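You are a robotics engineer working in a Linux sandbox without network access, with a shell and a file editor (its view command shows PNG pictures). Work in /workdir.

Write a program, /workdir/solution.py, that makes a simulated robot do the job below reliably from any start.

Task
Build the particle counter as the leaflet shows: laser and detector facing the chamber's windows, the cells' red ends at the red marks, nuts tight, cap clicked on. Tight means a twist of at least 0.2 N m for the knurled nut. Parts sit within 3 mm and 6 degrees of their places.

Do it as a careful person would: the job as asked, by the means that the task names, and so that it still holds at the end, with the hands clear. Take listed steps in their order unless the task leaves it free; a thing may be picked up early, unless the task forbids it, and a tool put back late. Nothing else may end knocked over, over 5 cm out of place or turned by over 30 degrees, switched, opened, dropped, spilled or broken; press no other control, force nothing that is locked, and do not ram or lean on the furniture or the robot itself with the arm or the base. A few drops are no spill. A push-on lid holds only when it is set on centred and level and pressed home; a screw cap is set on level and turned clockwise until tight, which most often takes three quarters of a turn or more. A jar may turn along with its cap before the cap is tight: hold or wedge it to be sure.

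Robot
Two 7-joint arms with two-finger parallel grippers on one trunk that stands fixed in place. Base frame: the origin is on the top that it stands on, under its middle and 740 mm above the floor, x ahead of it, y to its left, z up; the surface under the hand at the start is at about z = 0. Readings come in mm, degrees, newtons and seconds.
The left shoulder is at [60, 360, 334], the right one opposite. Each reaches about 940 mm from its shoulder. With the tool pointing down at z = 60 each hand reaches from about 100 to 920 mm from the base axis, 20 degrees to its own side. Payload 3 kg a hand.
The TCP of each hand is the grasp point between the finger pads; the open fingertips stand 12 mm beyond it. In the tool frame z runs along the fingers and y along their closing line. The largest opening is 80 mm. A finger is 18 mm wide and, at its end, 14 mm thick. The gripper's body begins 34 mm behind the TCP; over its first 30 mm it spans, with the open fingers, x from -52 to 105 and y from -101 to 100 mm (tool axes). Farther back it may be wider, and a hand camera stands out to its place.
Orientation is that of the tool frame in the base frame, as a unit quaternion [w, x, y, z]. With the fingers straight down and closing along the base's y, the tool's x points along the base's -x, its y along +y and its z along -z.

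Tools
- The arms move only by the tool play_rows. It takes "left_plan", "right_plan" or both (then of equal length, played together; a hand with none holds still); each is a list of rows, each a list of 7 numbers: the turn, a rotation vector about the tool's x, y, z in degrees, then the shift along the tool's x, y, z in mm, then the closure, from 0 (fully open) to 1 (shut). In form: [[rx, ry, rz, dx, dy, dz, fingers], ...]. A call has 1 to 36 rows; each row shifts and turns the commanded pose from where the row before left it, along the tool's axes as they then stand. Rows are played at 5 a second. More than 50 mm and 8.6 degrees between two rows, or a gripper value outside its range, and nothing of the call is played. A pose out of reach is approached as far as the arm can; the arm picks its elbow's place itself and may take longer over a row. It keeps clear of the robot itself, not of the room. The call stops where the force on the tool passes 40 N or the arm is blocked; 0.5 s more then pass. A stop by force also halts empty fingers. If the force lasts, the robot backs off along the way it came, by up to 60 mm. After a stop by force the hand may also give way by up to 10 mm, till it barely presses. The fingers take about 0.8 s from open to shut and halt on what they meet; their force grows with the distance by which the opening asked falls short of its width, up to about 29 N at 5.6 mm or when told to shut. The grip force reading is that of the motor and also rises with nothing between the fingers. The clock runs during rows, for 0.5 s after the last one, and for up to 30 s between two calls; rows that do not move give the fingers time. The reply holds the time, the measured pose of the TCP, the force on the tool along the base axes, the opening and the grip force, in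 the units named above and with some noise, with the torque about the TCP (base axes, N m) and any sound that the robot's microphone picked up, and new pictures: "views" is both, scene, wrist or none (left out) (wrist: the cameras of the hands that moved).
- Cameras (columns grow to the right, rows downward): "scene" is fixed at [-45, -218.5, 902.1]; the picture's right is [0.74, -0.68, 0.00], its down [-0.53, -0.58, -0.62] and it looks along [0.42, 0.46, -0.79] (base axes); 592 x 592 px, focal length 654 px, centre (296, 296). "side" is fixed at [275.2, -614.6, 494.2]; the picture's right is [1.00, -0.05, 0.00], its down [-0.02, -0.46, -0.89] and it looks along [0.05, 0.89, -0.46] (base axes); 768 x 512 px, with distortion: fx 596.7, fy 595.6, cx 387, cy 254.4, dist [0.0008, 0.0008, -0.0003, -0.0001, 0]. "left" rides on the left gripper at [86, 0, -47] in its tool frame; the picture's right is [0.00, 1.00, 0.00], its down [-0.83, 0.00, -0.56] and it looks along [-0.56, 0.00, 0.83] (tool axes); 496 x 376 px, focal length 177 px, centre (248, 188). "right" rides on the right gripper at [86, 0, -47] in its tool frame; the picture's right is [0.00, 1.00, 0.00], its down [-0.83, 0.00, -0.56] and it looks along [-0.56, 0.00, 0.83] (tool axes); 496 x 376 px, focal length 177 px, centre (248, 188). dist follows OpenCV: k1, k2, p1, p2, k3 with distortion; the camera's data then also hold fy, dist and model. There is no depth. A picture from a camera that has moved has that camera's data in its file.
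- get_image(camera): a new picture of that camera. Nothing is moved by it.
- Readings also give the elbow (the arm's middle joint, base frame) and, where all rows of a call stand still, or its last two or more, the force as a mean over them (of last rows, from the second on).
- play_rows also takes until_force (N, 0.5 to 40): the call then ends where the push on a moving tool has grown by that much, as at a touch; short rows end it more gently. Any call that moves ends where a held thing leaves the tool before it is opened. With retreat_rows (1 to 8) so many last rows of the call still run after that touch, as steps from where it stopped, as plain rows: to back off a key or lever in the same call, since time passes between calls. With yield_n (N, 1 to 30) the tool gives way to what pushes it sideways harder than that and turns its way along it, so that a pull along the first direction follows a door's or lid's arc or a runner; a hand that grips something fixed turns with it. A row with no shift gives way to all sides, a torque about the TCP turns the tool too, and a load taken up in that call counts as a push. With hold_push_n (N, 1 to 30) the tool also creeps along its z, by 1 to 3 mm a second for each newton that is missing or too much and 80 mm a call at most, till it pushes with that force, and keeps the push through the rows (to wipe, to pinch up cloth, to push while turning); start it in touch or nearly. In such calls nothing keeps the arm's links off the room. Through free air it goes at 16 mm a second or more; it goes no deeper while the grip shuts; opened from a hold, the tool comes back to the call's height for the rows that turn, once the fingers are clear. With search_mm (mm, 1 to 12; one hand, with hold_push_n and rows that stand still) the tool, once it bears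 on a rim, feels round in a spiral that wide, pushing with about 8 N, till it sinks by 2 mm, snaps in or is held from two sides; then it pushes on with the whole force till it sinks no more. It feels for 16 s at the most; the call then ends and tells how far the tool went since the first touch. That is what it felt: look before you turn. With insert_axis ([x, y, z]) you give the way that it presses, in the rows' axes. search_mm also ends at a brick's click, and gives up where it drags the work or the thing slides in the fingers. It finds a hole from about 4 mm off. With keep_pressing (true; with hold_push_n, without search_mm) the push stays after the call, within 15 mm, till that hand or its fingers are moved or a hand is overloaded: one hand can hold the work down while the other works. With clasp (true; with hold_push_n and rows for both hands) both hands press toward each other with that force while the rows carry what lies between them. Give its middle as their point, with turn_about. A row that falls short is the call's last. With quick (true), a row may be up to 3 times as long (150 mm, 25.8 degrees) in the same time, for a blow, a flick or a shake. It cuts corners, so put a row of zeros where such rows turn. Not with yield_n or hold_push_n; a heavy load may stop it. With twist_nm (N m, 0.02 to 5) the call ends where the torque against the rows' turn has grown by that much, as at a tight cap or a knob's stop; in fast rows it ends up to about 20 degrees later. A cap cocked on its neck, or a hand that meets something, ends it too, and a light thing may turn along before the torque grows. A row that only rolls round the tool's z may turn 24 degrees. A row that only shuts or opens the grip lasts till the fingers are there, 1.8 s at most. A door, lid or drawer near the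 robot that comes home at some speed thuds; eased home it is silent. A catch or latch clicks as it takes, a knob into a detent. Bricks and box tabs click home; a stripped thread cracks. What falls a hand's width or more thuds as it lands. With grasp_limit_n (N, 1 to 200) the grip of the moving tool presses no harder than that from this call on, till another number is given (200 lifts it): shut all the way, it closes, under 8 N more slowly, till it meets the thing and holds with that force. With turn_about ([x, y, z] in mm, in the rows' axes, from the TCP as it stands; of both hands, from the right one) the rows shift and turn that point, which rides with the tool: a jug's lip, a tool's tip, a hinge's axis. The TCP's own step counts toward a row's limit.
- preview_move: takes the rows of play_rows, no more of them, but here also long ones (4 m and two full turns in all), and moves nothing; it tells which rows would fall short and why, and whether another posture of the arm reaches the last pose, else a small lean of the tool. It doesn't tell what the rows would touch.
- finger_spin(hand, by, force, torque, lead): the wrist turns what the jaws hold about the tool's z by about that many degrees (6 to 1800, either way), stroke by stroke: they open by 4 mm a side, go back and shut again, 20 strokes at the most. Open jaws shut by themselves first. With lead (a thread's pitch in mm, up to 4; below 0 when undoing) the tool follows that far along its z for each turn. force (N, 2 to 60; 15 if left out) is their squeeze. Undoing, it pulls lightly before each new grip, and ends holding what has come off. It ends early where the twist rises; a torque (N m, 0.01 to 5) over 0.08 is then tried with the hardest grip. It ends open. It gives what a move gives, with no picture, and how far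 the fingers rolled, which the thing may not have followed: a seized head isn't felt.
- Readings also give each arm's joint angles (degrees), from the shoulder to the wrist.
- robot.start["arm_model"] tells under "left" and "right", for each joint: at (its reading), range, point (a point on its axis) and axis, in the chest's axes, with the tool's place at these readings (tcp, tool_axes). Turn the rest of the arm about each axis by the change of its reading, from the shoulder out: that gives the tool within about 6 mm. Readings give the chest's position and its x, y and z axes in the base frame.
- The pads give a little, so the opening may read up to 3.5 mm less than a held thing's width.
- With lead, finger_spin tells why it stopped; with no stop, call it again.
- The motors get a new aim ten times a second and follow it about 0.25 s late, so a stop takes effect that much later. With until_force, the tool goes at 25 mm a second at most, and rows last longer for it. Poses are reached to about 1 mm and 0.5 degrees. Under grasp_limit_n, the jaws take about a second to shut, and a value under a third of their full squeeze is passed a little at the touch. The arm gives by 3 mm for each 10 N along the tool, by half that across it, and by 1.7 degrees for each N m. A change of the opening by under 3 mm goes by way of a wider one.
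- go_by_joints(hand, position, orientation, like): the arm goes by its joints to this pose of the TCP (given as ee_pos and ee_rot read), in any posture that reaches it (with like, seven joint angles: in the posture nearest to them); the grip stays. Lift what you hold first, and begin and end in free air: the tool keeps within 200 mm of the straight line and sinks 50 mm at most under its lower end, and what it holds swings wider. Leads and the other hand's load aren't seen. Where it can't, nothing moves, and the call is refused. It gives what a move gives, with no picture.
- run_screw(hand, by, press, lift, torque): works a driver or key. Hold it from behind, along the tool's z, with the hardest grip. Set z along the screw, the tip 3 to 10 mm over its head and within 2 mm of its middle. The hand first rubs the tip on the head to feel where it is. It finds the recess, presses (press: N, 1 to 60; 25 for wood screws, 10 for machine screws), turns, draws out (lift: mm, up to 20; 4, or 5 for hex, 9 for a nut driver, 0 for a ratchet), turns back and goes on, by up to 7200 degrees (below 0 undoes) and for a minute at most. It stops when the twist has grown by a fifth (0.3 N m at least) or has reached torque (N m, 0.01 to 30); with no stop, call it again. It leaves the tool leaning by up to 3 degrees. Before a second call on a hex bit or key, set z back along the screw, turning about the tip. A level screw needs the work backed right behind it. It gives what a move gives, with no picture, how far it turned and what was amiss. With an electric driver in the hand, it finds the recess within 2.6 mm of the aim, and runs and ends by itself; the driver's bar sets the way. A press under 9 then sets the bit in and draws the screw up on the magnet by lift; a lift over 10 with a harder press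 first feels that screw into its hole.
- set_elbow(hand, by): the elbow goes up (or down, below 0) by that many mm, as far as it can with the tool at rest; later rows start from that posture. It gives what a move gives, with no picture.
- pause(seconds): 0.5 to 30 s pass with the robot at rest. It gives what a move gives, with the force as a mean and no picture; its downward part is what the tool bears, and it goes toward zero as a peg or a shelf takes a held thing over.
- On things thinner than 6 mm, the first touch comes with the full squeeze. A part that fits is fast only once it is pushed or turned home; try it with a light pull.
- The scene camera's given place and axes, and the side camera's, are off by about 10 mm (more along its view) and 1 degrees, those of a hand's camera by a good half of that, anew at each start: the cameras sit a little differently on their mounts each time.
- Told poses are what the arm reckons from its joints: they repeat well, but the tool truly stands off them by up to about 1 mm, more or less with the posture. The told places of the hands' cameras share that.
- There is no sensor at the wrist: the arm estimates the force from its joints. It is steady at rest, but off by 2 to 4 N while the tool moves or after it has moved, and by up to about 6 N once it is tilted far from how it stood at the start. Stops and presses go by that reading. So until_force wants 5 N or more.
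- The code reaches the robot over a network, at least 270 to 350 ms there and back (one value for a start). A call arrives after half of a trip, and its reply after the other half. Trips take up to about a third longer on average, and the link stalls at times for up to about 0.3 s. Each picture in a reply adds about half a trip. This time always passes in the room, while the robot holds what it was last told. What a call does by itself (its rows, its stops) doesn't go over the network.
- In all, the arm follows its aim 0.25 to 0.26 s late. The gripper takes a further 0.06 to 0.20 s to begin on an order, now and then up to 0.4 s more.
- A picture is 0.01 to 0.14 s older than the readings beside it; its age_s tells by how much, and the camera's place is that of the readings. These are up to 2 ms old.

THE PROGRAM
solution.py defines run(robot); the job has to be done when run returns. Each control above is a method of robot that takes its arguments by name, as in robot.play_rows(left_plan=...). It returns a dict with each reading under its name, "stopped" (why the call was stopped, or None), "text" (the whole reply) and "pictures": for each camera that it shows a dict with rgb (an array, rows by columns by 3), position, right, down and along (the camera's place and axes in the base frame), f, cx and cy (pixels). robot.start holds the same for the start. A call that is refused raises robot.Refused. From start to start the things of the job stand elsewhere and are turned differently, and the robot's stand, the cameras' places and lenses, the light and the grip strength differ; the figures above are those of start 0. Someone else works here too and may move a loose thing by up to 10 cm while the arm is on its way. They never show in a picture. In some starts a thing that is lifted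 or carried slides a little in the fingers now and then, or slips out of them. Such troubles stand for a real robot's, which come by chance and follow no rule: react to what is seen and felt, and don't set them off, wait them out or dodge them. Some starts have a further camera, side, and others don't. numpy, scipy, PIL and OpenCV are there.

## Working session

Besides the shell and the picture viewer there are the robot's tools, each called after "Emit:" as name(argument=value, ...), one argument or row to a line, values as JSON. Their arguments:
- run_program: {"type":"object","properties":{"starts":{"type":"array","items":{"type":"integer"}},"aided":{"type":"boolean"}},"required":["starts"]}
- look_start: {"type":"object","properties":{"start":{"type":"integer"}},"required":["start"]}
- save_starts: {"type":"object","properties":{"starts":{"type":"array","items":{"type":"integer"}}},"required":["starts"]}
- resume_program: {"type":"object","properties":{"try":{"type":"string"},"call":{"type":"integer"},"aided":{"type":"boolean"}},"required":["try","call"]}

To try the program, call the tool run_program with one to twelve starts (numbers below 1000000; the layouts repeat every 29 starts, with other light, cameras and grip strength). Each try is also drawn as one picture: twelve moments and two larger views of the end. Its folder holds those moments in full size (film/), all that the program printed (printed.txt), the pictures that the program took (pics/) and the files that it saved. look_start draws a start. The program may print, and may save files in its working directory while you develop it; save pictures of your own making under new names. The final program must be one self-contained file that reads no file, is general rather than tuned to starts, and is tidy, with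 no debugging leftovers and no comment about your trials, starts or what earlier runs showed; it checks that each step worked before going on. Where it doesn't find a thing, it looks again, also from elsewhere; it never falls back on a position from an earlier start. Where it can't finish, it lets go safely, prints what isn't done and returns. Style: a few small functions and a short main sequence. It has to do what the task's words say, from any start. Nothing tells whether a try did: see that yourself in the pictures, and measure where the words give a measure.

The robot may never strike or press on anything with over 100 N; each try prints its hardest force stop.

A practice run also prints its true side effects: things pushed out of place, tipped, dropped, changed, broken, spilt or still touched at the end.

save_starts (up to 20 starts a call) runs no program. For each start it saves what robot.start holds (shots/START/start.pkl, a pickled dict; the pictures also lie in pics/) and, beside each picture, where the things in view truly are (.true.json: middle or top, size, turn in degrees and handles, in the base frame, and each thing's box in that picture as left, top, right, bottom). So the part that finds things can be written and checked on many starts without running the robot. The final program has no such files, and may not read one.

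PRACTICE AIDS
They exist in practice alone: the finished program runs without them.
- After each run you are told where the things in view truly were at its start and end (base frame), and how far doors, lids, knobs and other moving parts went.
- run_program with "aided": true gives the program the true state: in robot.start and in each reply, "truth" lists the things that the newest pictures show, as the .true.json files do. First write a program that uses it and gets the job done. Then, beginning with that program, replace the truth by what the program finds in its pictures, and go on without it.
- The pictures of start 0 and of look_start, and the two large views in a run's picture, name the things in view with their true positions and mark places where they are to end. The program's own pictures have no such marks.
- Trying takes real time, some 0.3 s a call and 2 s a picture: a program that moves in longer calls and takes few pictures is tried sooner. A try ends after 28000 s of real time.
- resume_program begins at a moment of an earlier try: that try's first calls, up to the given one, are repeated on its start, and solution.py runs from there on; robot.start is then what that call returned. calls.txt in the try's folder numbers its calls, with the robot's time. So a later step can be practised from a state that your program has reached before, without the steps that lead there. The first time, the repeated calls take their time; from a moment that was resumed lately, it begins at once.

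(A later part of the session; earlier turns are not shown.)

```bash
cd /workdir; cp final_a.py solution.py; for d in runs/057_*; do echo == $d; cut -c1-140 $d/printed.txt | head -50; done
```

```text
== runs/057_start157
install chamber True [369.9 -11.   31. ] 1.0 169 62
install chamber True [369.9 -11.   31. ] 1.0 169 62
install sleeve True [369.9 -11.   54. ] 1.0 193 62
install sleeve True [369.9 -11.   54. ] 1.0 193 62
install jet True [369.9 -11.   71.2] 1.0 217 62
install jet True [369.9 -11.   71.2] 1.0 217 62
bore jet 1.0 0.49
inverting on purpose
install jet False [429.4 314.4   7.8] -0.0 266 62
install jet True [369.9 -11.   71.2] 1.0 273 301
install jet True [369.9 -11.   71.2] 1.0 273 301
cap step
install jet True [369.9 -11.   71.2] 1.0 273 301
install cap False [410.7 295.4   7. ] 1.0 273 368
bore jet 1.0 -0.28
install jet False [489.5 354.6   7.8] 0.0 422 393
install jet True [369.9 -11.   71.2] 1.0 431 459
install jet True [369.9 -11.   71.2] 1.0 431 459
install cap trouble Lost('cap')
bore cap 1.0 0.0
bore cap -1.0 -0.22
install jet True [369.9 -11.   71.2] 1.0 531 479
install cap True [369.9 -11.   88.5] 1.0 537 562
install cap True [369.9 -11.   88.5] 1.0 537 562
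clicked
Traceback (most recent call last):
  File "solution.py", line 1984, in run
    raise RuntimeError("test build ends here")
RuntimeError: test build ends here
== runs/057_start158
bore jet 0.0 -0.15
bore jet -0.0 0.0
install chamber trouble Lost('chamber')
install chamber True [420.  -11.1  31. ] 1.0 234 68
install chamber True [420.  -11.1  31. ] 1.0 234 68
install sleeve True [420.  -11.1  54. ] 1.0 241 269
install sleeve True [420.  -11.1  54. ] 1.0 241 269
install jet False [ 430.  -224.9    7.8] 0.0 330 305
install jet trouble Lost('jet')
install jet True [420.  -11.1  71.2] 1.0 337 382
bore jet 1.0 0.38
inverting on purpose
install jet False [ 429.3 -226.1    7.8] -0.0 437 410
install jet True [420.  -11.1  71.2] 1.0 444 527
install jet True [420.  -11.1  71.2] 1.0 444 527
cap step
install jet True [420.  -11.1  71.2] 1.0 444 527
install cap False [ 430.2 -224.7    7. ] 1.0 444 599
bore jet 1.0 -0.2
install jet trouble Lost('jet')
bore jet 0.12 -0.17
bore jet -0.12 -0.17
install jet trouble Lost('jet')
bore jet 0.0 -0.22
bore jet -0.0 -0.18
install jet trouble Trouble('the jet cannot be gripped')
bore cap 1.0 0.0
bore cap -1.0 -0.2
install jet trouble Trouble('the jet cannot be gripped')
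bore cap 1.0 0.0
bore cap -1.0 -0.21
install jet trouble Trouble('the jet cannot be gripped')
bore cap 1.0 0.0
bore cap -1.0 -0.21
install jet trouble Trouble('the jet cannot be gripped')
bore cap 1.0 0.0
bore cap -1.0 -0.21
install jet trouble Trouble('the jet cannot be gripped')
bore cap 1.0 0.0
bore cap -1.0 -0.19
install jet trouble Trouble('the jet cannot be gripped')
bore cap 1.0 0.0
bore cap -1.0 -0.21
install jet trouble Trouble('the jet cannot be gripped')
bore cap 1.0 0.0
bore cap -1.0 -0.21
install jet trouble Trouble('the jet cannot be gripped')
bore cap 1.0 0.0
bore cap -1.0 -0.2
install jet trouble Trouble('the jet cannot be gripped')
```

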